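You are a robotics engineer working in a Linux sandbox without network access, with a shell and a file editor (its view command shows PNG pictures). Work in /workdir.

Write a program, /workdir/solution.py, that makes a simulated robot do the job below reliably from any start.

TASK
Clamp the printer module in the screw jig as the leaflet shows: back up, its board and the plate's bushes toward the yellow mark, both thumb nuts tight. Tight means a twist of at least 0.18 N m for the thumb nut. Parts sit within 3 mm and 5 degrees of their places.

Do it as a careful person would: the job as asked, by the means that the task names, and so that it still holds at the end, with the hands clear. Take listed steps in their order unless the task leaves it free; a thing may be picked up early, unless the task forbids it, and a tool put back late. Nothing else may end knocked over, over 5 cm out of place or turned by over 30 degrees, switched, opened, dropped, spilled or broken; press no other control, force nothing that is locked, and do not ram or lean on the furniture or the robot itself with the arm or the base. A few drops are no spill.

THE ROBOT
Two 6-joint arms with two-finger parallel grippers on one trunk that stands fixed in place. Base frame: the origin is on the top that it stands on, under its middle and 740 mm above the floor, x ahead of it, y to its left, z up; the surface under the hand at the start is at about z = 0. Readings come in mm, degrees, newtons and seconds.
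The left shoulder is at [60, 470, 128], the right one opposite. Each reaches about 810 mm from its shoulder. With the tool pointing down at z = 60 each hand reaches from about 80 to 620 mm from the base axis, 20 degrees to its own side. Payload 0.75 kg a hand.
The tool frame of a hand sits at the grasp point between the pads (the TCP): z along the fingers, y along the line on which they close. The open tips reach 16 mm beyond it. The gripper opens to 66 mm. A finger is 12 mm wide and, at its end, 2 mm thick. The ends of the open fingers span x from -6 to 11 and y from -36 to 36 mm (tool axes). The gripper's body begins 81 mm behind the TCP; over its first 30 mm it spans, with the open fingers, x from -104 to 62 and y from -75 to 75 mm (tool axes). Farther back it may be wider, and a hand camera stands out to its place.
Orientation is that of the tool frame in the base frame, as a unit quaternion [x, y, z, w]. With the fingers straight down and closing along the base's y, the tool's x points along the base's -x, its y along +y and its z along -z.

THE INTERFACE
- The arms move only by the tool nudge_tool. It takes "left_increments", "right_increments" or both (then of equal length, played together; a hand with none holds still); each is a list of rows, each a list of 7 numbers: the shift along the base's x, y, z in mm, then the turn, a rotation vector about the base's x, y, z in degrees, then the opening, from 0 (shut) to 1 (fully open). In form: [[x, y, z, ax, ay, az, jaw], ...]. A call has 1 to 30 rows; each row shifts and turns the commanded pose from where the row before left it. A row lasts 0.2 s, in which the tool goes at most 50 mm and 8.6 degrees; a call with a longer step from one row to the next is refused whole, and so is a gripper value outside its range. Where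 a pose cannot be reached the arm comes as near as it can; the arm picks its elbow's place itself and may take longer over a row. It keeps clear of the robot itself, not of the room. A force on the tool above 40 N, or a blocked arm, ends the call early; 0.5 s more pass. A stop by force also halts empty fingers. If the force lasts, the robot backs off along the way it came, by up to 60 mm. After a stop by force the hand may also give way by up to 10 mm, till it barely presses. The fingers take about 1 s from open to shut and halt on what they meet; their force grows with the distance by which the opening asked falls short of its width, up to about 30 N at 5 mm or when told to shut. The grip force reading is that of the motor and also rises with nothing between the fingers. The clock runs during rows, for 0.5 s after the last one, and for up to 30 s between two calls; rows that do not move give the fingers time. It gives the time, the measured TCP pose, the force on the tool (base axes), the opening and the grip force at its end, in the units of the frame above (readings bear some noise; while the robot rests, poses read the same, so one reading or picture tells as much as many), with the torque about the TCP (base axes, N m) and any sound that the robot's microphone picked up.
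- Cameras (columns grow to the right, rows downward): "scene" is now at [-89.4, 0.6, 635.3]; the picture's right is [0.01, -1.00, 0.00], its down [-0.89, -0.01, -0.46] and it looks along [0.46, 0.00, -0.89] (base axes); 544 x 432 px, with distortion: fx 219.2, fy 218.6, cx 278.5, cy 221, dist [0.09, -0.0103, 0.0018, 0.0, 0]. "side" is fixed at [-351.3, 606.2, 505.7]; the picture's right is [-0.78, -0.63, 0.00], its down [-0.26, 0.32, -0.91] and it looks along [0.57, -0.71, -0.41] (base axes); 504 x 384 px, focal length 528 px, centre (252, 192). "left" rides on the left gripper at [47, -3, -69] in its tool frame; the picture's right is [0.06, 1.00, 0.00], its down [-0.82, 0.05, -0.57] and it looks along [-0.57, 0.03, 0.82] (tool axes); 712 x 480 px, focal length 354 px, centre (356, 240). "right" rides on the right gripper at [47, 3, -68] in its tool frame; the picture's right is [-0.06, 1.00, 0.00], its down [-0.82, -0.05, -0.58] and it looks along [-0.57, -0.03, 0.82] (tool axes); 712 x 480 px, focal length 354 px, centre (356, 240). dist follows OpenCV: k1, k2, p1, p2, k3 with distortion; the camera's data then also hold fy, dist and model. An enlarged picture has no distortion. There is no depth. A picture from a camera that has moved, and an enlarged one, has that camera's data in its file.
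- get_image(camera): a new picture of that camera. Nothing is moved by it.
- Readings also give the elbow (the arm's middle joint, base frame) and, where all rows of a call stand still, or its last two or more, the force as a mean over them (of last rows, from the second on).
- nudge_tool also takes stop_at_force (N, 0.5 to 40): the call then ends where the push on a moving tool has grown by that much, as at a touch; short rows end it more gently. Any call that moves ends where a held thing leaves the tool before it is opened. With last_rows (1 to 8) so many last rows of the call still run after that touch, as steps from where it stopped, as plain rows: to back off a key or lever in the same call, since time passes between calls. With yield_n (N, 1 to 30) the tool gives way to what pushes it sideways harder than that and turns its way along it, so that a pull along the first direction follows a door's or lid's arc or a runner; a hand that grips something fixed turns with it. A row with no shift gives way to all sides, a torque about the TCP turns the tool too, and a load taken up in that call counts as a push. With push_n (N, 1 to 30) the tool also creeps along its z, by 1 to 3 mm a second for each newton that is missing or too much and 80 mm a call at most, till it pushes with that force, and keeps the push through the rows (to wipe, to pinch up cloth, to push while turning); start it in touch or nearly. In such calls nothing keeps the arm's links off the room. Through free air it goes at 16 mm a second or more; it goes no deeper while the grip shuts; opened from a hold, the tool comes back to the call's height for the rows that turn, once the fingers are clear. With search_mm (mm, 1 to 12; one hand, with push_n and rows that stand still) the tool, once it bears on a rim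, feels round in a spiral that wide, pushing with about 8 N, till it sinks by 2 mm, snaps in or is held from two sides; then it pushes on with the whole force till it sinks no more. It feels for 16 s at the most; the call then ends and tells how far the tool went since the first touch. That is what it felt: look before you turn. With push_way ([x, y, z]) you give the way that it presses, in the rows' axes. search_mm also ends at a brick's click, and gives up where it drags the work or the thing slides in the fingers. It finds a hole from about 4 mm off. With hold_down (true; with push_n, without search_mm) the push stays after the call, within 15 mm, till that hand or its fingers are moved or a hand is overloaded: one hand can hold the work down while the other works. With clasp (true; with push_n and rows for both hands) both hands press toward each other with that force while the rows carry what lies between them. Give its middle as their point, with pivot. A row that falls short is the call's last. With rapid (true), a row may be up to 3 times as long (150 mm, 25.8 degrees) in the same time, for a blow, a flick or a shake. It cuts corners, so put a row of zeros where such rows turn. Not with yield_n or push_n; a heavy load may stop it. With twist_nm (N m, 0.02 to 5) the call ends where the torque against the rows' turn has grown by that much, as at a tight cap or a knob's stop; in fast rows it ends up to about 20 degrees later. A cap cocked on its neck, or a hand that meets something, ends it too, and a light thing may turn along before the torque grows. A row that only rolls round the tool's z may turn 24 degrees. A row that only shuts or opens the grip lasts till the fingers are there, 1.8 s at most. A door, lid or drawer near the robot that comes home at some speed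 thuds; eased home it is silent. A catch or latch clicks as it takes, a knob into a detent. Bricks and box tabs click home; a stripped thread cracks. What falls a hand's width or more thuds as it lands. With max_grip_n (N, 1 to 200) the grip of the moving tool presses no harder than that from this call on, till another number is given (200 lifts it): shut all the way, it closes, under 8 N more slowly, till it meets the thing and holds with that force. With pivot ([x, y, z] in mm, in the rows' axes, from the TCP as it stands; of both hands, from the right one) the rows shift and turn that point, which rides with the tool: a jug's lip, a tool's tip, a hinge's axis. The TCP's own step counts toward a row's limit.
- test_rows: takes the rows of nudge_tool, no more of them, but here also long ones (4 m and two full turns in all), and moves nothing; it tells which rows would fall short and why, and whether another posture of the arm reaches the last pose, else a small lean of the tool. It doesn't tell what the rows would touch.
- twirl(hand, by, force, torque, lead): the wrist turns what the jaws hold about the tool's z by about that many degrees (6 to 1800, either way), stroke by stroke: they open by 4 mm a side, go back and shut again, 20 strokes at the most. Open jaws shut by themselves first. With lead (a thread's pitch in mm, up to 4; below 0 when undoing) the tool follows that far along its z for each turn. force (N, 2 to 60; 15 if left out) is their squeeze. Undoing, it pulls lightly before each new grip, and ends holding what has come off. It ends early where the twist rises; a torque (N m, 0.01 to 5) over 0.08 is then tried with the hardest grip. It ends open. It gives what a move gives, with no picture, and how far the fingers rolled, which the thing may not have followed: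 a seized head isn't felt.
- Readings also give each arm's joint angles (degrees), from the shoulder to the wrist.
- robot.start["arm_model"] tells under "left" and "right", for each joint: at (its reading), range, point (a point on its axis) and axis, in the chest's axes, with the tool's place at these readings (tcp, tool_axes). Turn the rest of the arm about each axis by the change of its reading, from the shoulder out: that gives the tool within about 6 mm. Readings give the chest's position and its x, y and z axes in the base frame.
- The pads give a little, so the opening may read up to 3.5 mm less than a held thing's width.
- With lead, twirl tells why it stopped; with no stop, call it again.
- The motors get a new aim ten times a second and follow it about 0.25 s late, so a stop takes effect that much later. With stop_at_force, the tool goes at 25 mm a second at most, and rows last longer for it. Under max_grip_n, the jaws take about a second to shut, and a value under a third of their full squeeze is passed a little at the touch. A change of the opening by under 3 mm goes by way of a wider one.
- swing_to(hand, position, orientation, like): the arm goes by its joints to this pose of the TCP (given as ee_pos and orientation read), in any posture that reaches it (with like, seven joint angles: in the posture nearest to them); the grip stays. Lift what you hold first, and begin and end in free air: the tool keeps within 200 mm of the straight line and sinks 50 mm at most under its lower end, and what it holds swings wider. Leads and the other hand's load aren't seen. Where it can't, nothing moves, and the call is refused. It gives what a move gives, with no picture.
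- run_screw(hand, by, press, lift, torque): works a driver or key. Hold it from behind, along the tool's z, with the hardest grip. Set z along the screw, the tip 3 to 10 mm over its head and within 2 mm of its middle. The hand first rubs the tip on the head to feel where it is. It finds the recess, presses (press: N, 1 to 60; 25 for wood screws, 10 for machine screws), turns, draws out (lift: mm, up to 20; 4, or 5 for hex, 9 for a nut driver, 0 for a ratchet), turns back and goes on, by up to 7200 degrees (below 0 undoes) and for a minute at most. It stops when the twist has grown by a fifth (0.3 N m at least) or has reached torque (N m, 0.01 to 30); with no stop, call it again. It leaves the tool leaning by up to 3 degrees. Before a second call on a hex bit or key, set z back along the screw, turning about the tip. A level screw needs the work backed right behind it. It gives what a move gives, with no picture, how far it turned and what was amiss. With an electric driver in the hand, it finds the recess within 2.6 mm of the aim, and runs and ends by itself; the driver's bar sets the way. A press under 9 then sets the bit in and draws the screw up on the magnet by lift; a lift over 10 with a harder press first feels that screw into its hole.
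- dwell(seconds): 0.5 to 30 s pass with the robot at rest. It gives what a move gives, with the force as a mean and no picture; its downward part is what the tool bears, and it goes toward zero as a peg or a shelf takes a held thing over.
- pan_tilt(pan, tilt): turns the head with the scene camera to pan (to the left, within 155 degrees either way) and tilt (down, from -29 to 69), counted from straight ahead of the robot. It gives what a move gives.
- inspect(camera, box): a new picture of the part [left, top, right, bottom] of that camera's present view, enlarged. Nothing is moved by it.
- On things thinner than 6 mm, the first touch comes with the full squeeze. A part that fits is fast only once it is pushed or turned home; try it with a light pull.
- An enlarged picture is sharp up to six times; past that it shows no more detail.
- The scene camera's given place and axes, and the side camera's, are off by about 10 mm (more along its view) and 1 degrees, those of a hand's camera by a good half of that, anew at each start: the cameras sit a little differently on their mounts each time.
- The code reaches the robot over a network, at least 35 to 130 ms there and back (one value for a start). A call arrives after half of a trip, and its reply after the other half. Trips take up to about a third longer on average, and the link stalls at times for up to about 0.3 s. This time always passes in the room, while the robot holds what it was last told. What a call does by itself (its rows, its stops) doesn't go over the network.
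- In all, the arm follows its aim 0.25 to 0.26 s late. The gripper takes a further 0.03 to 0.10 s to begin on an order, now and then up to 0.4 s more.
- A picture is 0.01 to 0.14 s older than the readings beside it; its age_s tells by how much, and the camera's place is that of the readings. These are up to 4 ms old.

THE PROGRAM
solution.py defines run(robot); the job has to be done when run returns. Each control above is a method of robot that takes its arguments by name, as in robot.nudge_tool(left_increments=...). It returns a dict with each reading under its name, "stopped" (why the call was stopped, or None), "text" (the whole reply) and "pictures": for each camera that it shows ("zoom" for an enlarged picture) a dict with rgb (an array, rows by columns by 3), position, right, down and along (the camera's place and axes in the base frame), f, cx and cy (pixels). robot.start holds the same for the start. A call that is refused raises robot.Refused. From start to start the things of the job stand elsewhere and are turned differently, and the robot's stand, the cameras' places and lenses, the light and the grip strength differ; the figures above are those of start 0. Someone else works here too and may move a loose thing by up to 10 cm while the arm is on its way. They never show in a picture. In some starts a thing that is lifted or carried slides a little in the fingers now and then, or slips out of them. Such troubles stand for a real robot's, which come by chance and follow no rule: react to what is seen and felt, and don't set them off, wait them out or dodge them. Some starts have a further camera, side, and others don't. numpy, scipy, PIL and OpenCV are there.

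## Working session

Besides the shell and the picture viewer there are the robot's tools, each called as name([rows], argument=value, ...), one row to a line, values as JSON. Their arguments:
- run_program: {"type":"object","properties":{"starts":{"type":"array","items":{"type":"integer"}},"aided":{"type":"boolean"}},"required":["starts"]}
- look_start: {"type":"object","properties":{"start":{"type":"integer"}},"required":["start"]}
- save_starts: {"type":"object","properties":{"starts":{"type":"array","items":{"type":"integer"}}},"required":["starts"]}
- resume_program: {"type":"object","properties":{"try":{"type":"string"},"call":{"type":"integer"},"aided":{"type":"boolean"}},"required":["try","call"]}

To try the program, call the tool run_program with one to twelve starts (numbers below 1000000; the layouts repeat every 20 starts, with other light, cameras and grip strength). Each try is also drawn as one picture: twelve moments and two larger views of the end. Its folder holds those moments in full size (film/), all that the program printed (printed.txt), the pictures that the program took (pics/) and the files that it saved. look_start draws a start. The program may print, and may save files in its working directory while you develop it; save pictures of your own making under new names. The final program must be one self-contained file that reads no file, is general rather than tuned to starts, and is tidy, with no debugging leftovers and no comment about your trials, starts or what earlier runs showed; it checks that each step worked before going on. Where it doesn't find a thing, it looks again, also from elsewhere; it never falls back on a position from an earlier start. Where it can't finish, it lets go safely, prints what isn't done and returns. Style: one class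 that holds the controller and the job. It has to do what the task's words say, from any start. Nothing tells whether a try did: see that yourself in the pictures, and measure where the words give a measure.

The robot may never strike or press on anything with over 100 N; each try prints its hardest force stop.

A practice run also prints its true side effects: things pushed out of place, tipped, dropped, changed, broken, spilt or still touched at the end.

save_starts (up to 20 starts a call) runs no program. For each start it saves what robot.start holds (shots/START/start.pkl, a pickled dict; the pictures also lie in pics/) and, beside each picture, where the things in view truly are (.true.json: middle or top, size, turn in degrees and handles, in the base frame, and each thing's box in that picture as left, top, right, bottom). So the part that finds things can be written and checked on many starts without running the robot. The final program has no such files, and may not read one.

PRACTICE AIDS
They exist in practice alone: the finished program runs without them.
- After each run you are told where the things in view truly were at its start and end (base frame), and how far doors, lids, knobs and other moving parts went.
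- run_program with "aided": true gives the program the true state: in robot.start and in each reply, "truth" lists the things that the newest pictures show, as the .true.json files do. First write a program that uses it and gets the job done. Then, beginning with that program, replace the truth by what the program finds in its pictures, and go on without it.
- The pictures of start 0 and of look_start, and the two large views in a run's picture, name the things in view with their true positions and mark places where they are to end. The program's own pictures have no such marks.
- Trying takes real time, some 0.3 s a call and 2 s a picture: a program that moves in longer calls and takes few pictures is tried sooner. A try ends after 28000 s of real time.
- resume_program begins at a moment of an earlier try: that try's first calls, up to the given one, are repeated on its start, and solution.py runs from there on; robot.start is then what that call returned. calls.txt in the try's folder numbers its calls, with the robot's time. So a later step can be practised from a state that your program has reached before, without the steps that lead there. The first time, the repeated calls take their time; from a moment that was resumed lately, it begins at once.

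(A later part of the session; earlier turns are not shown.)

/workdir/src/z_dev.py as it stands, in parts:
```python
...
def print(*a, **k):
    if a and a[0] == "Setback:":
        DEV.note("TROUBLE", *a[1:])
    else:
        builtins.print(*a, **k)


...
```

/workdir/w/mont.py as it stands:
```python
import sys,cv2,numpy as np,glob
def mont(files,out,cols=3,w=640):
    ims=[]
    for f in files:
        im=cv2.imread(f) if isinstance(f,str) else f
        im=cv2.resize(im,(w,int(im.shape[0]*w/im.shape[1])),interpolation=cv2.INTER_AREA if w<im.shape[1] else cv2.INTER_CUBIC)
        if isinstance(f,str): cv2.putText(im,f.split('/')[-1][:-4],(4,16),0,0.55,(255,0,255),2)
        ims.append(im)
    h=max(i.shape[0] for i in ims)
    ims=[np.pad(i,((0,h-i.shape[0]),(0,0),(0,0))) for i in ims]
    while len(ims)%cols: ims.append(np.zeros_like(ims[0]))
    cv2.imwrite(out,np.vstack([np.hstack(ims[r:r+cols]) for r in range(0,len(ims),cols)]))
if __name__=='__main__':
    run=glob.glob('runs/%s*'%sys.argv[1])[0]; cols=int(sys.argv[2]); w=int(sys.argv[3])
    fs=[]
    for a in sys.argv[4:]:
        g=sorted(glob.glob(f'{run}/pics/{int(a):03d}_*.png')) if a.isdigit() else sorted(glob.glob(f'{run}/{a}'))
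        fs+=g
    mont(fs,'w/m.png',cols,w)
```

```bash
cd /workdir && ls runs | tail -15; grep -E "STOPPED|TROUBLE|PLAN|FIND nut|see.* nut|placed" runs/022_start157/notes.txt | cut -c1-220 | head -120
```

```text
018_start46
018_start52
018_start53
022_start100
022_start103
022_start105
022_start114
022_start117
022_start119
022_start126
022_start136
022_start138
022_start146
022_start152
022_start157
[11|9] FIND nut 1 True [ 126.72 -122.28   -0.  ] tilt 0 4 [(0.98, 11), (0.95, 11), (0.95, 11)] 3.4s true [('nut', [141.0, -125.0, 8.0], 167.0, 0), ('nut', [163.0, 33.0, 8.0], 12.0, 0)]
[13|9] FIND nut 2 True [147.26  36.27  -0.  ] tilt 0 8 [(0.96, 12), (0.96, 12), (0.92, 12)] 12.9s true [('nut', [141.0, -125.0, 8.0], 167.0, 0), ('nut', [163.0, 33.0, 8.0], 12.0, 0)]
[21|30] PLAN nest [186.6  254.94   0.01] left cost 2.49 grasp [-43.7   21.25  25.56] [-0.   -0.99  0.1 ] to jig [ 0.  0. 12.] 6.4s
[69|104] placed nest True [-0.2  -0.1   0.46  0.64  0.16  0.21]
[69|104] PLAN module [420.95 125.12   0.  ] left cost 1.25 grasp [ 0.57  2.3  25.35] [-0.98  0.   -0.17] to jig [ 0.   0.  16.5] 0.6s
[110|167] placed module True [-0.53 -0.16  0.43  0.11 -0.04  0.11]
[110|167] PLAN plate [ 462.46 -333.39    0.  ] right cost 0.06 grasp [ 0.   3.4 26. ] [-0. -1. -0.] to jig [ 0.   0.  49.5] 0.5s
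[150|228] placed plate True [ 0.07  1.4   0.03 -0.27 -0.12 -0.19]
[150|228] PLAN nut 2 [162.84  33.51   0.  ] left cost 1.32 grasp [ 0.  0. 20.] [ 0.5   0.87 -0.  ] to jig [-58.    0.   55.5] 4.5s
[155|241]   see nut 2 l sup 0.9 n 44 sur 0.71 [ 3.86  0.53 -2.95  0.3  -0.41 -0.26] 
[155|241]   see+ nut 2 l sup 0.92 n 46 sur 0.63 [ 3.82  0.35 -3.1  -0.3  -0.26  0.73] 
[157|244]   see nut 2 l sup 0.98 n 71 sur 0.63 [-0.29  0.17  1.57 -0.13  0.06 -0.23] 
[159|246]   see nut 2 l sup 0.98 n 97 sur 0.57 [ 0.13  0.32  0.65 -0.09 -0.02 -0.16] 
[166|255]   see nut 2 l sup 0.8 n 102 sur 0.42 [-0.19 -0.06  0.24 -0.54 -0.39  0.15] 
[166|255]   see+ nut 2 l sup 0.76 n 100 sur 0.45 [-0.19 -0.24  0.21 -1.67 -0.27  0.31] 
[171|266]   see nut 2 l sup 0.76 n 100 sur 0.46 [ 0.01 -0.12 -0.1  -0.6  -0.17  0.27] 
[171|266]   see+ nut 2 l sup 0.73 n 96 sur 0.33 [-0.09 -0.34 -0.25 -1.38  0.3   0.23] 
[173|269]   see nut 2 l sup 0.74 n 95 sur 0.35 [ 0.01 -0.07  0.02 -0.34 -0.21  0.18] 
[173|269]   see+ nut 2 l sup 0.73 n 93 sur 0.27 [-0.02 -0.24 -0.06 -1.11  0.09  0.1 ] 
[175|272]   see nut 2 l sup 0.71 n 91 sur 0.27 [ 0.03 -0.05 -0.06 -0.2  -0.14  0.26] 
[175|272]   see+ nut 2 l sup 0.71 n 89 sur 0.25 [ 0.   -0.23 -0.16 -0.93  0.17  0.21] 
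[179|277]   see nut 2 l sup 0.69 n 89 sur 1.1 [-0.36 -0.69 -0.    0.09 -0.07 -0.03] 
[179|277]   see+ nut 2 l sup 0.74 n 90 sur 0.54 [-0.49 -0.8  -0.3   0.78 -0.33  0.01] 
[192|300]   see nut 2 l sup 0.62 n 80 sur 1.01 [-0.54 -0.48 -0.15  0.11 -0.05  0.01] 
[200|317]   see nut 2 l sup 0.68 n 82 sur 0.2 [-0.06 -0.08 -0.07  0.01  0.07  0.01] 
[207|332]   see nut 2 l sup 0.74 n 89 sur 0.2 [-0.05 -0.    0.02 -0.07  0.09 -0.  ] 
[214|347]   see nut 2 l sup 0.71 n 83 sur 0.23 [-0.11 -0.06 -0.07  0.03  0.05 -0.  ] 
[222|363]   see nut 2 l sup 0.7 n 81 sur 0.29 [-0.09 -0.07 -0.13  0.    0.09  0.  ] 
[230|379]   see nut 2 l sup 0.65 n 82 sur 0.16 [-0.04 -0.06  0.03 -0.02  0.06 -0.  ] 
[239|396]   see nut 2 l sup 0.62 n 78 sur 0.21 [-0.06 -0.1  -0.   -0.01  0.06  0.  ] 
[243|404] STOPPED stopped in row 13 (left hand): the torque grew by the amount asked; the commanded pose is now the measured one
[247|409] PLAN nut 1 [ 140.37 -125.07   -0.  ] right cost 1.22 grasp [ 0.  0. 20.] [ 0.5  -0.87 -0.  ] to jig [58.   0.  55.5] 1.5s
[252|421]   see nut 1 r sup 0.02 n 1 sur 0.36 [-0.06 -1.9  -1.1  -0.27 -0.05  0.07] BAD
[252|421]   see+ nut 1 r sup 0.28 n 12 sur 0.8 [ 4.25 -3.32 -2.5  -0.9   0.32 -0.15] BAD
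[252|421] TROUBLE the nut 1 is not where it was
[259|429] FIND nut 1 True [ 140.24 -125.43   -0.  ] tilt 0 4 [(0.95, 259), (0.94, 259), (0.94, 259)] 4.3s true [('nut', [141.0, -125.0, 8.0], 167.0, 0), ('nut', [315.0, 18.0, 63.0], 92.0, 0)]
[259|429] PLAN nut 1 [ 140.24 -125.43   -0.  ] right cost 1.22 grasp [ 0.  0. 20.] [ 1. -0. -0.] to jig [58.   0.  55.5] 1.5s
[262|437]   see nut 1 r sup 0.32 n 14 sur 0.75 [ 4.62  2.89 -2.99  0.2  -0.7  -0.15] BAD
[262|437]   see+ nut 1 r sup 0.34 n 15 sur 0.67 [ 4.65  2.95 -2.87  0.37 -0.66 -0.05] BAD
[262|437] TROUBLE the nut 1 is not where it was
[269|446] FIND nut 1 True [ 140.27 -125.43   -0.  ] tilt 0 4 [(0.97, 269), (0.97, 269), (0.97, 269)] 4.4s true [('nut', [141.0, -125.0, 8.0], 167.0, 0), ('nut', [315.0, 18.0, 63.0], 92.0, 0)]
[269|446] PLAN nut 1 [ 140.27 -125.43   -0.  ] right cost 1.22 grasp [ 0.  0. 20.] [-1.  0. -0.] to jig [58.   0.  55.5] 1.2s
[272|454]   see nut 1 r sup 0.35 n 16 sur 0.63 [-4.48 -3.41 -2.71 -0.29  0.72 -0.2 ] BAD
[272|454]   see+ nut 1 r sup 0.33 n 15 sur 0.56 [-4.41 -3.16 -2.8   0.21  1.03 -0.26] BAD
[272|454] TROUBLE the nut 1 is not where it was
[279|462] FIND nut 1 True [ 140.31 -125.48   -0.  ] tilt 0 4 [(0.97, 279), (0.95, 279), (0.94, 279)] 3.4s true [('nut', [141.0, -125.0, 8.0], 167.0, 0), ('nut', [315.0, 18.0, 63.0], 92.0, 0)]
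[279|462] PLAN nut 1 [ 140.31 -125.48   -0.  ] right cost 1.23 grasp [ 0.  0. 20.] [-0.87  0.5  -0.  ] to jig [58.   0.  55.5] 2.5s
[282|470]   see nut 1 r sup 0.61 n 29 sur 0.56 [-4.56 -3.21 -3.39 -0.21  0.76 -0.38] 
[282|470]   see+ nut 1 r sup 0.68 n 34 sur 0.53 [-4.8  -2.86 -2.8   0.72  0.97 -0.51] 
[284|472]   see nut 1 r sup 0.8 n 55 sur 0.44 [ 0.11 -0.41  0.79 -0.01 -0.8   0.55] 
[284|472]   see+ nut 1 r sup 0.78 n 55 sur 0.28 [ 0.19 -0.3   0.9   0.28 -1.33 -0.52] 
[286|474]   see nut 1 r sup 0.89 n 87 sur 0.27 [ 0.3   0.19 -0.01  0.21 -0.08  0.35] 
[286|474]   see+ nut 1 r sup 0.9 n 88 sur 0.11 [ 0.31  0.18 -0.12  0.25  0.2   0.24] 
[293|484]   see nut 1 r sup 0.86 n 100 sur 0.55 [ 0.12 -0.55  0.74  0.02 -0.08  0.4 ] 
[293|484]   see+ nut 1 r sup 0.88 n 104 sur 0.39 [ 0.11 -0.56  0.77 -0.1  -0.19  0.2 ] 
[296|489] STOPPED stopped (right hand): the held thing left the tool; the commanded pose is now the measured one
[296|489] TROUBLE the right arm was stopped
[303|498] FIND nut 1 True [105.8  -83.07  -0.  ] tilt 0 4 [(0.8, 303), (0.8, 303), (0.77, 303)] 2.7s true [('nut', [107.0, -84.0, 8.0], -78.0, 180), ('nut', [315.0, 18.0, 63.0], 92.0, 0)]
[303|498] PLAN nut 1 [105.8  -83.07  -0.  ] right cost 1.23 grasp [ 0.  0. 20.] [-0.5   0.87 -0.  ] to jig [58.   0.  55.5] 1.6s
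[306|506]   see nut 1 r sup 0.46 n 24 sur 0.59 [-3.69  0.21 -3.04  0.26  0.55 -0.26] BAD
[306|506]   see+ nut 1 r sup 0.5 n 26 sur 0.58 [-3.52  0.14 -3.62  0.68 -0.17 -0.11] BAD
[306|506] TROUBLE the nut 1 is not where it was
[313|515] FIND nut 1 True [105.86 -83.08  -0.  ] tilt 0 4 [(0.8, 313), (0.8, 313), (0.77, 313)] 2.7s true [('nut', [107.0, -84.0, 8.0], -78.0, 180), ('nut', [315.0, 18.0, 63.0], 92.0, 0)]
[313|515] PLAN nut 1 [105.86 -83.08  -0.  ] right cost 1.25 grasp [ 0.  0. 20.] [ 0.  1. -0.] to jig [58.   0.  55.5] 1.6s
[316|523]   see nut 1 r sup 0.63 n 33 sur 0.39 [-3.3   0.48 -2.41  0.23  0.51 -0.19] 
[316|523]   see+ nut 1 r sup 0.64 n 34 sur 0.38 [-3.34  0.43 -2.52  0.28  0.69 -0.33] 
[318|525]   see nut 1 r sup 0.73 n 60 sur 0.44 [-0.04 -0.36 -1.08  0.09  0.08 -0.16] 
[318|525]   see+ nut 1 r sup 0.72 n 57 sur 0.37 [ 0.04 -0.48 -1.57  0.87 -0.33  0.02] 
[320|527]   see nut 1 r sup 0.63 n 76 sur 0.76 [-0.07 -0.82 -0.72  0.16  0.02 -0.24] 
[320|527]   see+ nut 1 r sup 0.65 n 77 sur 0.48 [ 0.08 -0.99 -1.36  1.   -1.14  0.84] 
[328|537]   see nut 1 r sup 0.55 n 83 sur 0.51 [ 0.69 -0.08  0.14 -0.24  0.42  0.09] BAD
[328|537]   see+ nut 1 r sup 0.56 n 87 sur 0.6 [ 0.62 -0.26  0.13 -1.42  0.89 -0.26] 
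[330|541] STOPPED stopped in row 1 (right hand): the held thing left the tool; the commanded pose is now the measured one
[330|541] TROUBLE the right arm was stopped
[339|554] FIND nut 1 True [ 99.94 -65.91  -0.  ] tilt 0 4 [(0.87, 339), (0.75, 339), (0.73, 339)] 2.7s true [('nut', [101.0, -67.0, 8.0], -87.0, 180), ('nut', [315.0, 18.0, 63.0], 92.0, 0)]
[339|554] PLAN nut 1 [ 99.94 -65.91  -0.  ] right cost 1.23 grasp [ 0.  0. 20.] [ 0.5   0.87 -0.  ] to jig [58.   0.  55.5] 1.2s
[342|562]   see nut 1 r sup 0.41 n 21 sur 0.17 [ 0.36 -0.27  0.63 -0.06 -0.03 -0.14] BAD
[342|562]   see+ nut 1 r sup 0.41 n 20 sur 0.26 [ 0.46 -0.06  1.35  0.06 -0.5   0.44] BAD
[342|562] TROUBLE the nut 1 is not where it was
[353|571] FIND nut 1 True [ 99.98 -65.91  -0.  ] tilt 0 20 [(0.82, 353), (0.77, 353), (0.77, 349)] 16.3s true [('nut', [101.0, -67.0, 8.0], -87.0, 180), ('nut', [315.0, 18.0, 63.0], 92.0, 0)]
[353|571] PLAN nut 1 [ 99.98 -65.91  -0.  ] right cost 1.23 grasp [ 0.  0. 20.] [ 0.87 -0.5  -0.  ] to jig [58.   0.  55.5] 1.4s
[356|582]   see nut 1 r sup 0.67 n 34 sur 0.14 [-0.57  0.11 -0.43 -0.    0.04 -0.06] 
[356|582]   see+ nut 1 r sup 0.75 n 37 sur 0.16 [-0.61  0.04 -0.64 -0.45 -0.31  0.04] 
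[358|584]   see nut 1 r sup 0.67 n 55 sur 0.2 [ 0.1   0.23 -0.19  0.09 -0.1   1.07] 
[358|584]   see+ nut 1 r sup 0.66 n 55 sur 0.22 [ 0.17  0.47 -0.41  0.84 -1.04  0.51] 
[360|586]   see nut 1 r sup 0.64 n 75 sur 0.4 [-0.13 -0.26 -0.52  0.34  0.4   0.05] 
[360|586]   see+ nut 1 r sup 0.67 n 79 sur 0.35 [-0.5  -0.17 -0.72  0.64  1.89  0.82] 
[363|592] TROUBLE the fingers do not get round the nut 1
[376|604] FIND nut 1 True [100.   -65.94  -0.  ] tilt 0 20 [(0.79, 376), (0.76, 372), (0.76, 372)] 15.7s true [('nut', [101.0, -67.0, 8.0], -87.0, 180), ('nut', [315.0, 18.0, 63.0], 92.0, 0)]
[376|604] PLAN nut 1 [100.   -65.94  -0.  ] right cost 1.23 grasp [ 0.  0. 20.] [-0.87 -0.5  -0.  ] to jig [58.   0.  55.5] 1.1s
[379|615]   see nut 1 r sup 0.41 n 22 sur 0.12 [-0.3  -0.6   0.01 -0.05  0.06 -0.24] BAD
[379|615]   see+ nut 1 r sup 0.43 n 23 sur 0.17 [-0.38 -0.52  0.06  0.52  0.6  -0.47] BAD
[379|615] TROUBLE the nut 1 is not where it was
[386|624] FIND nut 1 True [100.03 -65.94  -0.  ] tilt 0 4 [(0.79, 386), (0.78, 386), (0.72, 386)] 2.8s true [('nut', [101.0, -67.0, 8.0], -87.0, 180), ('nut', [315.0, 18.0, 63.0], 92.0, 0)]
[386|624] PLAN nut 1 [100.03 -65.94  -0.  ] right cost 1.23 grasp [ 0.  0. 20.] [ 0.87  0.5  -0.  ] to jig [58.   0.  55.5] 1.3s
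[389|632]   see nut 1 r sup 0.32 n 17 sur 0.1 [ 0.15  0.16  0.43 -0.03 -0.02 -0.21] BAD
[389|632]   see+ nut 1 r sup 0.32 n 17 sur 0.17 [ 0.28  0.09  0.53 -0.41 -0.72 -0.5 ] BAD
[389|632] TROUBLE the nut 1 is not where it was
[396|641] FIND nut 1 True [100.03 -65.99  -0.  ] tilt 0 4 [(0.79, 396), (0.77, 396), (0.72, 396)] 3.1s true [('nut', [101.0, -67.0, 8.0], -87.0, 180), ('nut', [315.0, 18.0, 63.0], 92.0, 0)]
[396|641] PLAN nut 1 [100.03 -65.99  -0.  ] right cost 1.23 grasp [ 0.  0. 20.] [-0.5  -0.87 -0.  ] to jig [58.   0.  55.5] 0.9s
[399|649]   see nut 1 r sup 0.52 n 26 sur 0.18 [-0.09 -0.11  1.28  0.06 -0.04  0.07] BAD
[399|649]   see+ nut 1 r sup 0.61 n 32 sur 0.19 [-0.21 -0.14  1.43 -0.01  0.35  0.29] 
[401|651]   see nut 1 r sup 0.65 n 53 sur 0.3 [ 0.28 -0.2  -0.63 -0.09 -0.49 -0.14] 
[401|651]   see+ nut 1 r sup 0.69 n 55 sur 0.19 [ 0.31 -0.08 -0.84  0.11 -0.26 -0.33] 
[403|653]   see nut 1 r sup 0.58 n 68 sur 0.53 [-0.14  0.22 -0.8  -0.39  0.48 -0.09] 
[403|653]   see+ nut 1 r sup 0.58 n 68 sur 0.28 [-0.03  0.47 -1.08  0.22  0.22 -0.04] 
[411|664]   see nut 1 r sup 0.52 n 80 sur 0.45 [-0.31  0.07  0.46 -0.06 -0.61  0.18] BAD
[411|664]   see+ nut 1 r sup 0.54 n 81 sur 0.33 [-0.27  0.12  0.39 -0.   -0.7  -0.08] BAD
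[411|664]   see nut 1 r sup 0.52 n 80 sur 0.45 [-0.31  0.07  0.46 -0.06 -0.61  0.18] BAD
[411|664]   see+ nut 1 r sup 0.5 n 78 sur 0.22 [-0.09  0.24  0.19 -0.07 -1.34 -0.23] BAD
[411|664] TROUBLE the nut 1 is not in the hand as it should be
[430|692] FIND nut 1 True [100.81 -66.56  -0.  ] tilt 0 4 [(0.82, 430), (0.74, 430), (0.73, 430)] 3.9s true []
[430|692] PLAN nut 1 [100.81 -66.56  -0.  ] right cost 2.23 grasp [ 0.  0. 20.] [ 0.5   0.87 -0.  ] to jig [58.   0.  55.5] 1.7s
[433|700]   see nut 1 r sup 0.42 n 21 sur 0.13 [-0.14  0.57  0.42  0.05  0.03 -0.  ] BAD
[433|700]   see+ nut 1 r sup 0.41 n 21 sur 0.29 [-0.05  0.9   1.56  0.5  -0.37  0.08] BAD
[433|700] TROUBLE the nut 1 is not where it was
[440|709]   see nut 2 s sup 0.95 n 54 sur 0.46 [-0.11 -0.24  0.13  0.06 -0.04 -0.01] 
```

```bash
cd /workdir && python3 w/ov.py 022_start157 3 1500 155:nut 252:nut 262:nut 282:nut 286:nut 293:nut 303:nut 306:nut 320:nut
```

```text
(no output)
```

View /workdir/w/m.png

```text
read_image /workdir/w/m.png failed: ret.returncode=1, ret.stderr=b'convert: the picture is 4500x3384 pixels; each side may be at most 4096\n'
```

```bash
cd /workdir && python3 w/ov.py 022_start157 3 500 155:nut 252:nut 262:nut 282:nut 286:nut 293:nut 303:nut 306:nut 320:nut
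```

```text
(no output)
```

View /workdir/w/m.png

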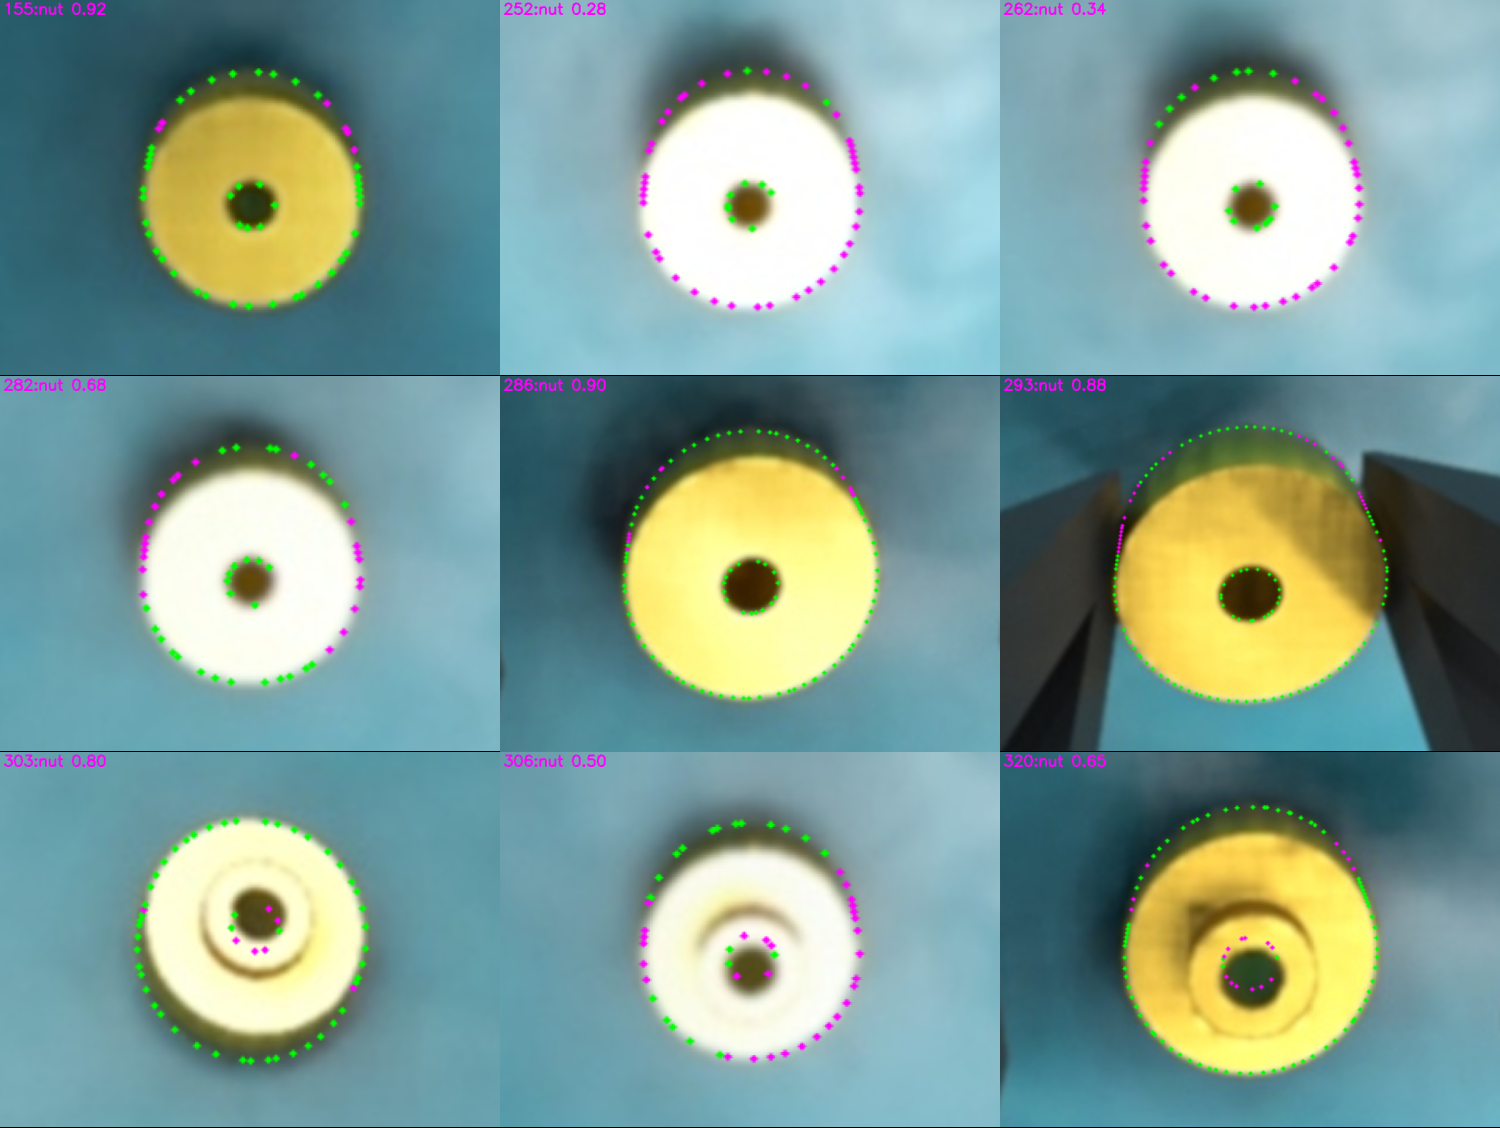

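```bash
cd /workdir && for d in runs/01[3-9]_* runs/02*_*; do if [ -f $d/notes.txt ]; then python3 - "$d" <<'E'
import sys,re
d=sys.argv[1]; L=open(d+'/notes.txt').read().split('\n'); name=None
for i,l in enumerate(L):
    if 'PLAN' in l: name=re.search(r'PLAN (nut \d|\w+)',l).group(1)
    if 'left the tool' in l and 'STOPPED' in l:
        f=[x for x in L[i:] if 'FIND '+name in x][:1]
        print(d[5:],l.split(']')[0],name,(f[0].split('FIND')[1][:60]+' '+f[0].split('true')[1]) if f else None)
E
fi; done; ls -d runs/01[3-9]_* runs/02*_* | wc -l
```

```text
016_start11 [118|189 module  module True [438.34 170.63   0.  ] tilt 0 4 [(0.93, 125), (  [('module', [443.0, 179.0, 16.0], 108.0, 180)]
016_start12 [292|457 nut 1  nut 1 True [388.09 -29.44  -0.  ] tilt 0 4 [(0.97, 301), (0  [('nut', [156.0, 116.0, 8.0], -154.0, 0), ('nut', [386.0, -31.0, 8.0], -122.0, 0)]
016_start14 [135|213 module  module True [ 306.27 -162.2    27.87] tilt 35 66 [(0.95, 14  [('module', [309.0, -173.0, 36.0], 38.0, 145)]
016_start14 [171|292 module  module True [ 274.54 -183.45    9.61] tilt 16 60 [(0.97, 18  [('module', [275.0, -187.0, 25.0], 83.0, 164)]
016_start18 [159|232 module  module True [322.22  16.44  10.1 ] tilt 6 66 [(0.83, 171),   [('module', [317.0, 11.0, 33.0], 90.0, 180)]
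017_start20 [126|176 plate  plate True [ 330.36 -201.22    0.  ] tilt 0 4 [(0.9, 135),   [('plate', [328.0, -199.0, 11.0], -38.0, 0)]
017_start20 [150|210 plate  plate True [ 328.56 -204.12    0.  ] tilt 0 4 [(0.87, 159),  [('plate', [328.0, -202.0, 11.0], -38.0, 0)]
017_start21 [339|517 nut 2  nut 2 True [409.96 -76.97  -0.  ] tilt 0 4 [(0.97, 352), (0  [('nut', [315.0, -32.0, 63.0], -64.0, 0), ('nut', [404.0, -77.0, 8.0], -36.0, 0)]
017_start24 [283|417 plate  plate True [ 195.42 -250.86   -0.  ] tilt 0 4 [(0.91, 293),  [('plate', [189.0, -243.0, 11.0], 66.0, 0)]
017_start32 [136|199 plate  plate True [ 372.1  -211.81    0.  ] tilt 0 4 [(0.88, 149),  [('plate', [366.0, -210.0, 11.0], 14.0, 0)]
018_start29 [155|225 plate  plate True [ 299.72 -347.55    0.  ] tilt 0 4 [(0.87, 164),  [('plate', [291.0, -341.0, 11.0], 83.0, 0)]
018_start29 [181|255 plate  plate True [ 307.57 -350.11   -0.  ] tilt 0 4 [(0.88, 190),  [('plate', [299.0, -343.0, 11.0], 82.0, 0)]
018_start46 [37|49 nest  nest True [132.3  165.66   0.  ] tilt 0 4 [(0.99, 44), (0.9  [('nest', [123.0, 167.0, 11.0], 86.0, 0)]
018_start46 [85|112 nest  nest True [146.43 260.02   0.01] tilt 0 4 [(0.99, 94), (0.9  [('nest', [138.0, 261.0, 11.0], 87.0, 0)]
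018_start46 [205|285 plate  plate True [ 192.77 -152.15    0.01] tilt 0 4 [(0.89, 214),  [('plate', [183.0, -159.0, 11.0], 161.0, 0)]
018_start46 [273|386 nut 2  nut 2 True [185.82 133.54  20.82] tilt 136 28 [(0.98, 284),  [('nut', [185.0, 127.0, 8.0], 40.0, 0), ('nut', [395.0, -172.0, 8.0], -177.0, 0)]
022_start103 [54|76 nest  nest True [196.21 250.94  -0.01] tilt 0 4 [(0.95, 63), (0.9  [('nest', [195.0, 239.0, 11.0], 26.0, 0)]
022_start103 [80|112 nest  nest True [197.6  250.    -0.01] tilt 0 4 [(0.94, 89), (0.9  [('nest', [196.0, 239.0, 11.0], 25.0, 0)]
022_start117 [38|58 nest  nest True [242.85 153.36  -0.  ] tilt 0 4 [(0.99, 45), (0.9  [('nest', [247.0, 163.0, 11.0], 17.0, 0)]
022_start117 [153|226 plate  plate True [ 304.12 -183.14   10.29] tilt 7 26 [(0.9, 160),  [('plate', [319.0, -178.0, 20.0], -109.0, 7)]
022_start138 [319|506 nut 2  nut 2 True [129.77  -2.18  -0.  ] tilt 0 4 [(0.94, 326), (0  [('nut', [315.0, 68.0, 63.0], -82.0, 0), ('nut', [129.0, -3.0, 8.0], -15.0, 0)]
022_start157 [296|489 nut 1  nut 1 True [105.8  -83.07  -0.  ] tilt 0 4 [(0.8, 303), (0.  [('nut', [107.0, -84.0, 8.0], -78.0, 180), ('nut', [315.0, 18.0, 63.0], 92.0, 0)]
022_start157 [330|541 nut 1  nut 1 True [ 99.94 -65.91  -0.  ] tilt 0 4 [(0.87, 339), (0  [('nut', [101.0, -67.0, 8.0], -87.0, 180), ('nut', [315.0, 18.0, 63.0], 92.0, 0)]
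57
```

```bash
cd /workdir && for s in 114 119 136; do echo == $s; grep -E "STOPPED|TROUBLE|PLAN|FIND|placed|BAD" runs/022_start$s/notes.txt | cut -c1-200 | head -42; done
```

```text
== 114
[7|9] FIND jig True [316.66 -78.58   0.  ] tilt 0 4 [(1.0, 7), (1.0, 7), (1.0, 7)] 16.3s true []
[8|9] FIND nest True [257.91 193.47  -0.01] tilt 0 4 [(0.95, 8), (0.95, 8), (0.95, 8)] 12.0s true [('nest', [257.0, 183.0, 11.0], -76.0, 0)]
[9|9] FIND module True [409.89 129.64   0.  ] tilt 0 4 [(0.91, 9), (0.9, 9), (0.9, 9)] 6.8s true [('module', [413.0, 117.0, 16.0], 69.0, 180)]
[10|9] FIND plate True [ 174.58 -311.46   -0.02] tilt 0 4 [(0.88, 10), (0.88, 10), (0.87, 10)] 9.4s true [('plate', [169.0, -314.0, 11.0], 13.0, 0)]
[11|9] FIND nut 1 True [ 344.41 -214.54   -0.01] tilt 0 4 [(0.98, 11), (0.98, 11), (0.97, 11)] 4.3s true [('nut', [395.0, -295.0, 8.0], -55.0, 0), ('nut', [341.0, -226.0, 8.0], 165.0, 0)]
[13|9] FIND nut 2 True [ 398.24 -283.11   -0.  ] tilt 0 8 [(1.0, 13), (1.0, 13), (1.0, 13)] 9.2s true [('nut', [395.0, -295.0, 8.0], -55.0, 0), ('nut', [341.0, -226.0, 8.0], 165.0, 0)]
[21|30] PLAN nest [257.59 193.    -0.02] left cost 3.29 grasp [43.7  21.25 25.56] [-0.   -0.99  0.1 ] to jig [ 0.  0. 12.] 0.6s
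[40|62]   see jig l sup 0.0 n 0 sur 1.79 [ 2.88  4.15  6.69  0.63 -0.24  0.52] BAD
[67|97] placed nest True [-0.4  -0.53  0.49 -0.03 -0.25 -0.24]
[67|97] PLAN module [412.83 122.78   0.  ] left cost 2.42 grasp [-2.28  2.3  25.2 ] [-0.94  0.   -0.34] to jig [ 0.   0.  16.5] 1.5s
[72|106]   see module l sup 0.03 n 6 sur 0.32 [-0.1   0.55  0.35  0.05 -0.01  0.02] BAD
[72|106]   see+ module l sup 0.05 n 10 sur 0.25 [-0.18  0.96  0.34 -0.29 -0.16  0.44] BAD
[72|106] TROUBLE the module is not where it was
[81|119] FIND module True [441.    69.62  -0.  ] tilt 0 4 [(0.92, 81), (0.91, 81), (0.91, 81)] 3.6s true [('module', [440.0, 63.0, 16.0], 56.0, 180)]
[82|119] FIND plate True [ 177.39 -318.33   -0.02] tilt 0 4 [(0.89, 82), (0.88, 82), (0.88, 82)] 7.0s true [('plate', [169.0, -314.0, 11.0], 13.0, 0)]
[83|119] FIND nut 1 True [ 347.45 -221.64   -0.  ] tilt 0 4 [(1.0, 83), (0.98, 83), (0.98, 83)] 4.8s true [('nut', [395.0, -295.0, 8.0], -55.0, 0), ('nut', [341.0, -226.0, 8.0], 165.0, 0)]
[85|119] FIND nut 2 True [ 401.26 -290.33   -0.  ] tilt 0 8 [(1.0, 85), (1.0, 84), (1.0, 84)] 6.5s true [('nut', [395.0, -295.0, 8.0], -55.0, 0), ('nut', [341.0, -226.0, 8.0], 165.0, 0)]
[85|119] PLAN module [441.15  69.61  -0.  ] left cost 3.32 grasp [-4.51  2.3  24.72] [-0.88  0.   -0.47] to jig [ 0.   0.  16.5] 1.4s
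[124|184] placed module False [ 2.75  0.01  0.27 -0.49  0.47  0.11]
[124|184] PLAN module [321.54 -89.7   16.84] right cost 0.01 grasp [-3.4  2.3 25. ] [ 1. -0. -0.] to jig [ 0.   0.  16.5] 0.8s
[129|197]   see module r sup 0.0 n 0 sur 4.98 [-42.99  26.4  -35.62  -2.63   6.7   -1.56] BAD
[129|197]   see+ module r sup 0.0 n 0 sur 5.04 [-43.81  18.73 -39.2   -6.3   13.98  15.54] BAD
[129|197] TROUBLE the module is not where it was
[140|206] FIND module True [314.21 -87.73  27.18] tilt 2 76 [(0.86, 140), (0.86, 140), (0.78, 140)] 206.0s true [('module', [318.0, -92.0, 33.0], 90.0, 180)]
[141|206] FIND plate True [ 177.77 -318.5    -0.01] tilt 0 4 [(0.88, 141), (0.87, 141), (0.87, 141)] 20.5s true [('plate', [169.0, -314.0, 11.0], 13.0, 0)]
[142|206] FIND nut 1 True [ 348.38 -222.62   -0.  ] tilt 0 4 [(1.0, 142), (0.98, 142), (0.98, 142)] 3.6s true [('nut', [395.0, -295.0, 8.0], -55.0, 0), ('nut', [341.0, -226.0, 8.0], 165.0, 0)]
[144|206] FIND nut 2 True [ 401.88 -291.7    -0.  ] tilt 0 8 [(1.0, 144), (1.0, 144), (0.98, 144)] 5.7s true [('nut', [395.0, -295.0, 8.0], -55.0, 0), ('nut', [341.0, -226.0, 8.0], 165.0, 0)]
[144|206] PLAN module [314.26 -87.66  27.35] right cost 1.01 grasp [-3.4  2.3 25. ] [ 1. -0. -0.] to jig [ 0.   0.  16.5] 2.0s
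[147|252]   see module r sup 0.0 n 0 sur 4.45 [  6.12 -29.07 -90.99  -6.28  -9.3    7.26] BAD
[147|252]   see+ module r sup 0.0 n 0 sur 3.5 [  0.87 -19.72 -45.73  11.94 -13.7   -3.27] BAD
[147|252] TROUBLE the module is not where it was
[158|262] FIND module True [320.16 -89.63  19.11] tilt 8 76 [(0.9, 158), (0.86, 158), (0.86, 158)] 181.1s true [('module', [318.0, -92.0, 33.0], 90.0, 180)]
[159|262] FIND plate True [ 177.49 -318.59   -0.01] tilt 0 4 [(0.88, 159), (0.88, 159), (0.87, 159)] 20.7s true [('plate', [169.0, -314.0, 11.0], 13.0, 0)]
[160|262] FIND nut 1 True [ 348.17 -222.77   -0.  ] tilt 0 4 [(0.98, 160), (0.97, 160), (0.97, 160)] 3.0s true [('nut', [395.0, -295.0, 8.0], -55.0, 0), ('nut', [341.0, -226.0, 8.0], 165.0, 0)]
[162|262] FIND nut 2 True [ 401.7 -291.9   -0. ] tilt 0 8 [(1.0, 162), (1.0, 161), (0.98, 162)] 8.4s true [('nut', [395.0, -295.0, 8.0], -55.0, 0), ('nut', [341.0, -226.0, 8.0], 165.0, 0)]
[162|262] PLAN module [320.11 -89.62  19.19] right cost 1.31 grasp [-0.57  2.3  25.35] [ 0.98 -0.   -0.17] to jig [ 0.   0.  16.5] 0.8s
[165|306]   see module r sup 0.22 n 51 sur 1.46 [14.98 -8.72 12.72 -3.2  -0.58 -0.63] BAD
[169|311] placed module False [ 2.45  0.26  0.43 -0.07 -0.14  0.16]
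[184|332]   see jig r sup 0.92 n 12 sur 0.35 [ 0.02 -0.64 -0.25 -0.06 -0.04 -0.  ] BAD
[200|354] placed module True [ 0.2   0.16  0.32 -0.02 -0.08  0.46]
[200|354] PLAN plate [ 176.3  -318.81   -0.01] right cost 0.06 grasp [ 0.   3.4 26. ] [-0. -1. -0.] to jig [ 0.   0.  49.5] 0.3s
[238|409] placed plate True [-0.37  1.6  -0.19 -1.41  0.08  0.13]
== 119
[5|4] FIND jig True [200.76 -96.42   0.  ] tilt 0 4 [(1.0, 5), (1.0, 5), (1.0, 5)] 18.5s true []
[6|4] FIND nest True [ 80.35 174.2    0.01] tilt 0 4 [(0.95, 6), (0.95, 6), (0.94, 6)] 12.8s true [('nest', [94.0, 181.0, 11.0], 125.0, 0)]
[7|4] FIND module True [226.5   94.59   0.  ] tilt 0 4 [(0.95, 7), (0.94, 7), (0.41, 7)] 8.4s true [('module', [243.0, 102.0, 16.0], 108.0, 180)]
[8|4] FIND plate True [ 267.33 -455.59    0.01] tilt 0 4 [(0.87, 8), (0.87, 8), (0.87, 8)] 13.3s true [('plate', [275.0, -447.0, 11.0], 82.0, 0)]
[9|4] FIND nut 1 True [303.36 -29.39  -0.  ] tilt 0 4 [(0.95, 9), (0.93, 9), (0.93, 9)] 6.7s true [('nut', [250.0, -248.0, 8.0], -54.0, 0), ('nut', [316.0, -22.0, 8.0], 148.0, 0)]
[11|4] FIND nut 2 True [ 235.93 -255.02   -0.  ] tilt 0 8 [(0.98, 11), (0.97, 11), (0.95, 11)] 9.3s true [('nut', [250.0, -248.0, 8.0], -54.0, 0), ('nut', [316.0, -22.0, 8.0], 148.0, 0)]
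[19|25] PLAN nest [ 81.87 174.95   0.02] left cost 2.85 grasp [-43.7  -21.25  25.56] [-0.    0.99  0.1 ] to jig [ 0.  0. 12.] 6.4s
[64|90] placed nest True [ 0.33  0.02  0.5   0.07  0.02 -0.08]
[64|90] PLAN module [230.96  96.13   0.  ] left cost 1.13 grasp [ 0.57  2.3  25.35] [-0.98  0.   -0.17] to jig [ 0.   0.  16.5] 0.4s
[108|151] placed module True [1.77 0.32 0.57 0.04 0.07 0.1 ]
[108|151] PLAN plate [ 264.37 -454.06    0.01] right cost 0.6 grasp [ 0.  -3.4 26. ] [-0.  1. -0.] to jig [ 0.   0.  49.5] 0.4s
[129|188]   see jig r sup 0.0 n 0 sur 3.96 [ 7.88  8.75  2.31 -0.51 -2.23 -0.38] BAD
[133|193]   see jig r sup 0.0 n 0 sur 0.0 [0. 0. 0. 0. 0. 0.] BAD
[204|285] TROUBLE the plate does not go into its place
[224|318] FIND plate True [ 273.83 -453.39    0.01] tilt 0 4 [(0.86, 224), (0.86, 224), (0.86, 224)] 6.4s true [('plate', [272.0, -449.0, 11.0], 82.0, 0)]
[225|318] FIND nut 1 True [312.01 -25.36  -0.  ] tilt 0 4 [(0.95, 225), (0.95, 225), (0.93, 225)] 3.6s true [('nut', [250.0, -248.0, 8.0], -54.0, 0), ('nut', [316.0, -22.0, 8.0], 148.0, 0)]
[227|318] FIND nut 2 True [ 244.36 -250.92   -0.  ] tilt 0 8 [(0.97, 227), (0.95, 227), (0.95, 227)] 7.5s true [('nut', [250.0, -248.0, 8.0], -54.0, 0), ('nut', [316.0, -22.0, 8.0], 148.0, 0)]
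[227|318] PLAN plate [ 273.87 -453.43    0.01] right cost 1.35 grasp [ 0.   -6.13 25.17] [-0.    0.98  0.17] to jig [ 0.   0.  49.5] 0.7s
[273|389] placed plate True [-0.1  -0.11  0.31  0.31  0.12 -0.17]
[273|389] PLAN nut 2 [ 246.15 -250.69   -0.  ] right cost 1.46 grasp [ 0.  0. 20.] [-1.  0. -0.] to jig [58.   0.  55.5] 3.6s
[321|475]   see nut 2 r sup 0.54 n 72 sur 0.28 [-0.06  0.11  0.04  0.09 -0.07 -0.  ] BAD
[350|532]   see nut 2 r sup 0.49 n 67 sur 0.29 [-0.14  0.06  0.11  0.04 -0.03 -0.  ] BAD
[354|540] STOPPED stopped in row 15 (right hand): the torque grew by the amount asked; the commanded pose is now the measured one
[360|548] PLAN nut 1 [313.52 -24.91  -0.  ] right cost 1.32 grasp [ 0.  0. 20.] [-0.87 -0.5  -0.  ] to jig [-58.    0.   55.5] 2.6s
[384|581]   see+ nut 1 r sup 0.55 n 78 sur 0.49 [ 0.33  0.1  -0.49 -1.31  0.93 -0.14] BAD
[442|695] STOPPED stopped in row 14 (right hand): the torque grew by the amount asked; the commanded pose is now the measured one
== 136
[7|10] FIND jig True [291.62 -52.38   0.01] tilt 0 4 [(0.99, 7), (0.96, 7), (0.95, 7)] 13.9s true []
[8|10] FIND nest True [ 143.39 -144.28   -0.01] tilt 0 4 [(0.99, 8), (0.99, 8), (0.99, 8)] 16.1s true [('nest', [118.0, -133.0, 11.0], 117.0, 0)]
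[9|10] FIND module True [264.78 111.72   0.  ] tilt 0 4 [(0.99, 9), (0.99, 9), (0.99, 9)] 7.1s true [('module', [239.0, 122.0, 16.0], 61.0, 180)]
[10|10] FIND plate True [ 336.04 -243.03    0.02] tilt 0 4 [(0.88, 10), (0.88, 10), (0.88, 10)] 7.8s true [('plate', [303.0, -226.0, 11.0], 58.0, 0)]
[11|10] FIND nut 1 True [ 441.9  -141.26   -0.  ] tilt 0 4 [(0.98, 11), (0.98, 11), (0.98, 11)] 3.4s true [('nut', [342.0, -393.0, 8.0], 119.0, 0), ('nut', [414.0, -127.0, 8.0], 144.0, 0)]
[13|10] FIND nut 2 True [ 367.2  -406.42   -0.  ] tilt 0 8 [(1.0, 13), (1.0, 13), (1.0, 12)] 10.0s true [('nut', [342.0, -393.0, 8.0], 119.0, 0), ('nut', [414.0, -127.0, 8.0], 144.0, 0)]
[21|31] PLAN nest [ 144.21 -145.2    -0.01] right cost 2.47 grasp [43.7  21.25 25.56] [-0.   -0.99  0.1 ] to jig [ 0.  0. 12.] 2.4s
[43|62]   see jig r sup 0.0 n 0 sur 0.0 [0. 0. 0. 0. 0. 0.] BAD
[76|104]   see nest r sup 0.42 n 42 sur 0.72 [-0.2  -0.38 -0.22 -0.07  0.11 -0.1 ] BAD
[76|104]   see jig r sup 1.0 n 12 sur 0.05 [ 0.02 -0.02 -0.01 -0.01 -0.    0.03] BAD
[96|132]   see nest r sup 0.5 n 86 sur 0.77 [ 0.16 -0.34 -0.2  -0.27 -0.22  0.05] BAD
[96|132]   see jig r sup 0.0 n 0 sur 0.0 [0. 0. 0. 0. 0. 0.] BAD
[107|146]   see jig r sup 0.0 n 0 sur 0.0 [0. 0. 0. 0. 0. 0.] BAD
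[120|163]   see jig r sup 0.0 n 0 sur 0.0 [0. 0. 0. 0. 0. 0.] BAD
[134|181]   see jig r sup 0.0 n 0 sur 0.0 [0. 0. 0. 0. 0. 0.] BAD
[142|193] TROUBLE the nest does not go into its place
[162|221] FIND nest True [ 143.65 -144.84   -0.01] tilt 0 4 [(1.0, 162), (0.99, 162), (0.99, 162)] 10.8s true [('nest', [120.0, -139.0, 11.0], 117.0, 0)]
[163|221] FIND module True [268.   116.03   0.  ] tilt 0 4 [(0.99, 163), (0.99, 163), (0.99, 163)] 5.6s true [('module', [239.0, 122.0, 16.0], 61.0, 180)]
[164|221] FIND plate True [ 331.78 -240.41    0.02] tilt 0 4 [(0.87, 164), (0.87, 164), (0.87, 164)] 8.0s true [('plate', [303.0, -226.0, 11.0], 58.0, 0)]
[165|221] FIND nut 1 True [ 439.65 -140.81   -0.  ] tilt 0 4 [(0.98, 165), (0.97, 165), (0.97, 165)] 3.8s true [('nut', [342.0, -393.0, 8.0], 119.0, 0), ('nut', [414.0, -127.0, 8.0], 144.0, 0)]
[167|221] FIND nut 2 True [ 359.51 -404.43   -0.  ] tilt 0 8 [(1.0, 167), (1.0, 167), (1.0, 167)] 6.3s true [('nut', [342.0, -393.0, 8.0], 119.0, 0), ('nut', [414.0, -127.0, 8.0], 144.0, 0)]
[167|221] PLAN nest [ 144.2  -144.84   -0.01] right cost 2.48 grasp [-43.7  -21.25  25.56] [-0.    0.99  0.1 ] to jig [ 0.  0. 12.] 1.7s
[189|260]   see jig r sup 0.0 n 0 sur 0.0 [0. 0. 0. 0. 0. 0.] BAD
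[216|297] placed nest True [ 0.01 -0.38  0.39  0.38  0.27  0.09]
[216|297] PLAN module [268.8 116.7   0. ] left cost 1.1 grasp [ 0.57  2.3  25.35] [-0.98  0.   -0.17] to jig [ 0.   0.  16.5] 0.8s
[238|332]   see jig l sup 0.33 n 50 sur 1.79 [-0.85  3.53 -3.12  0.66  0.05  0.15] BAD
[240|335]   see jig l sup 0.41 n 15 sur 0.77 [-0.09  2.27  1.3   0.13 -0.24  0.17] BAD
[267|370]   see module l sup 0.24 n 67 sur 1.24 [-0.21  0.7   0.38 -0.13 -0.15  0.18] BAD
[288|398]   see module l sup 0.1 n 39 sur 1.09 [-0.28  0.67 -0.05 -0.2  -0.08  0.02] BAD
[294|408] TROUBLE the left hand cannot reach where it has to go
[315|440] FIND module True [270.38 117.16   0.01] tilt 0 4 [(0.98, 315), (0.97, 315), (0.97, 315)] 5.4s true [('module', [249.0, 120.0, 16.0], 63.0, 180)]
[316|440] FIND plate True [ 328.77 -236.08    0.02] tilt 0 4 [(0.87, 316), (0.87, 316), (0.87, 316)] 8.5s true [('plate', [303.0, -226.0, 11.0], 58.0, 0)]
[317|440] FIND nut 1 True [ 435.27 -135.26   -0.  ] tilt 0 4 [(1.0, 317), (1.0, 317), (0.98, 317)] 3.4s true [('nut', [342.0, -393.0, 8.0], 119.0, 0), ('nut', [414.0, -127.0, 8.0], 144.0, 0)]
[319|440] FIND nut 2 True [ 358.56 -399.81   -0.  ] tilt 0 8 [(1.0, 319), (1.0, 319), (1.0, 319)] 5.7s true [('nut', [342.0, -393.0, 8.0], 119.0, 0), ('nut', [414.0, -127.0, 8.0], 144.0, 0)]
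[319|440] PLAN module [270.29 117.12   0.  ] left cost 1.71 grasp [ 3.4  2.3 25. ] [-1.  0. -0.] to jig [ 0.   0.  16.5] 0.7s
[337|473]   see jig l sup 0.42 n 31 sur 1.17 [ 1.01  3.6   3.24  0.33 -0.58  0.38] BAD
[359|502] placed module True [-0.25  0.24  1.29  0.59 -0.5   0.09]
[359|502] PLAN plate [ 327.81 -234.7     0.02] right cost 0.4 grasp [ 0.   3.4 26. ] [-0. -1. -0.] to jig [ 0.   0.  49.5] 0.4s
[415|589] placed plate True [-0.26  0.74 -0.19 -0.61 -0.06 -0.01]
[415|589] PLAN nut 1 [ 432.65 -133.27   -0.  ] right cost 1.27 grasp [ 0.  0. 20.] [ 0.5   0.87 -0.  ] to jig [-58.    0.   55.5] 2.7s
[501|749] STOPPED stopped in row 13 (right hand): the torque grew by the amount asked; the commanded pose is now the measured one
[505|754] PLAN nut 2 [ 356.31 -398.08   -0.  ] right cost 0.91 grasp [ 0.  0. 20.] [-0.87  0.5  -0.  ] to jig [58.   0.  55.5] 0.9s
```

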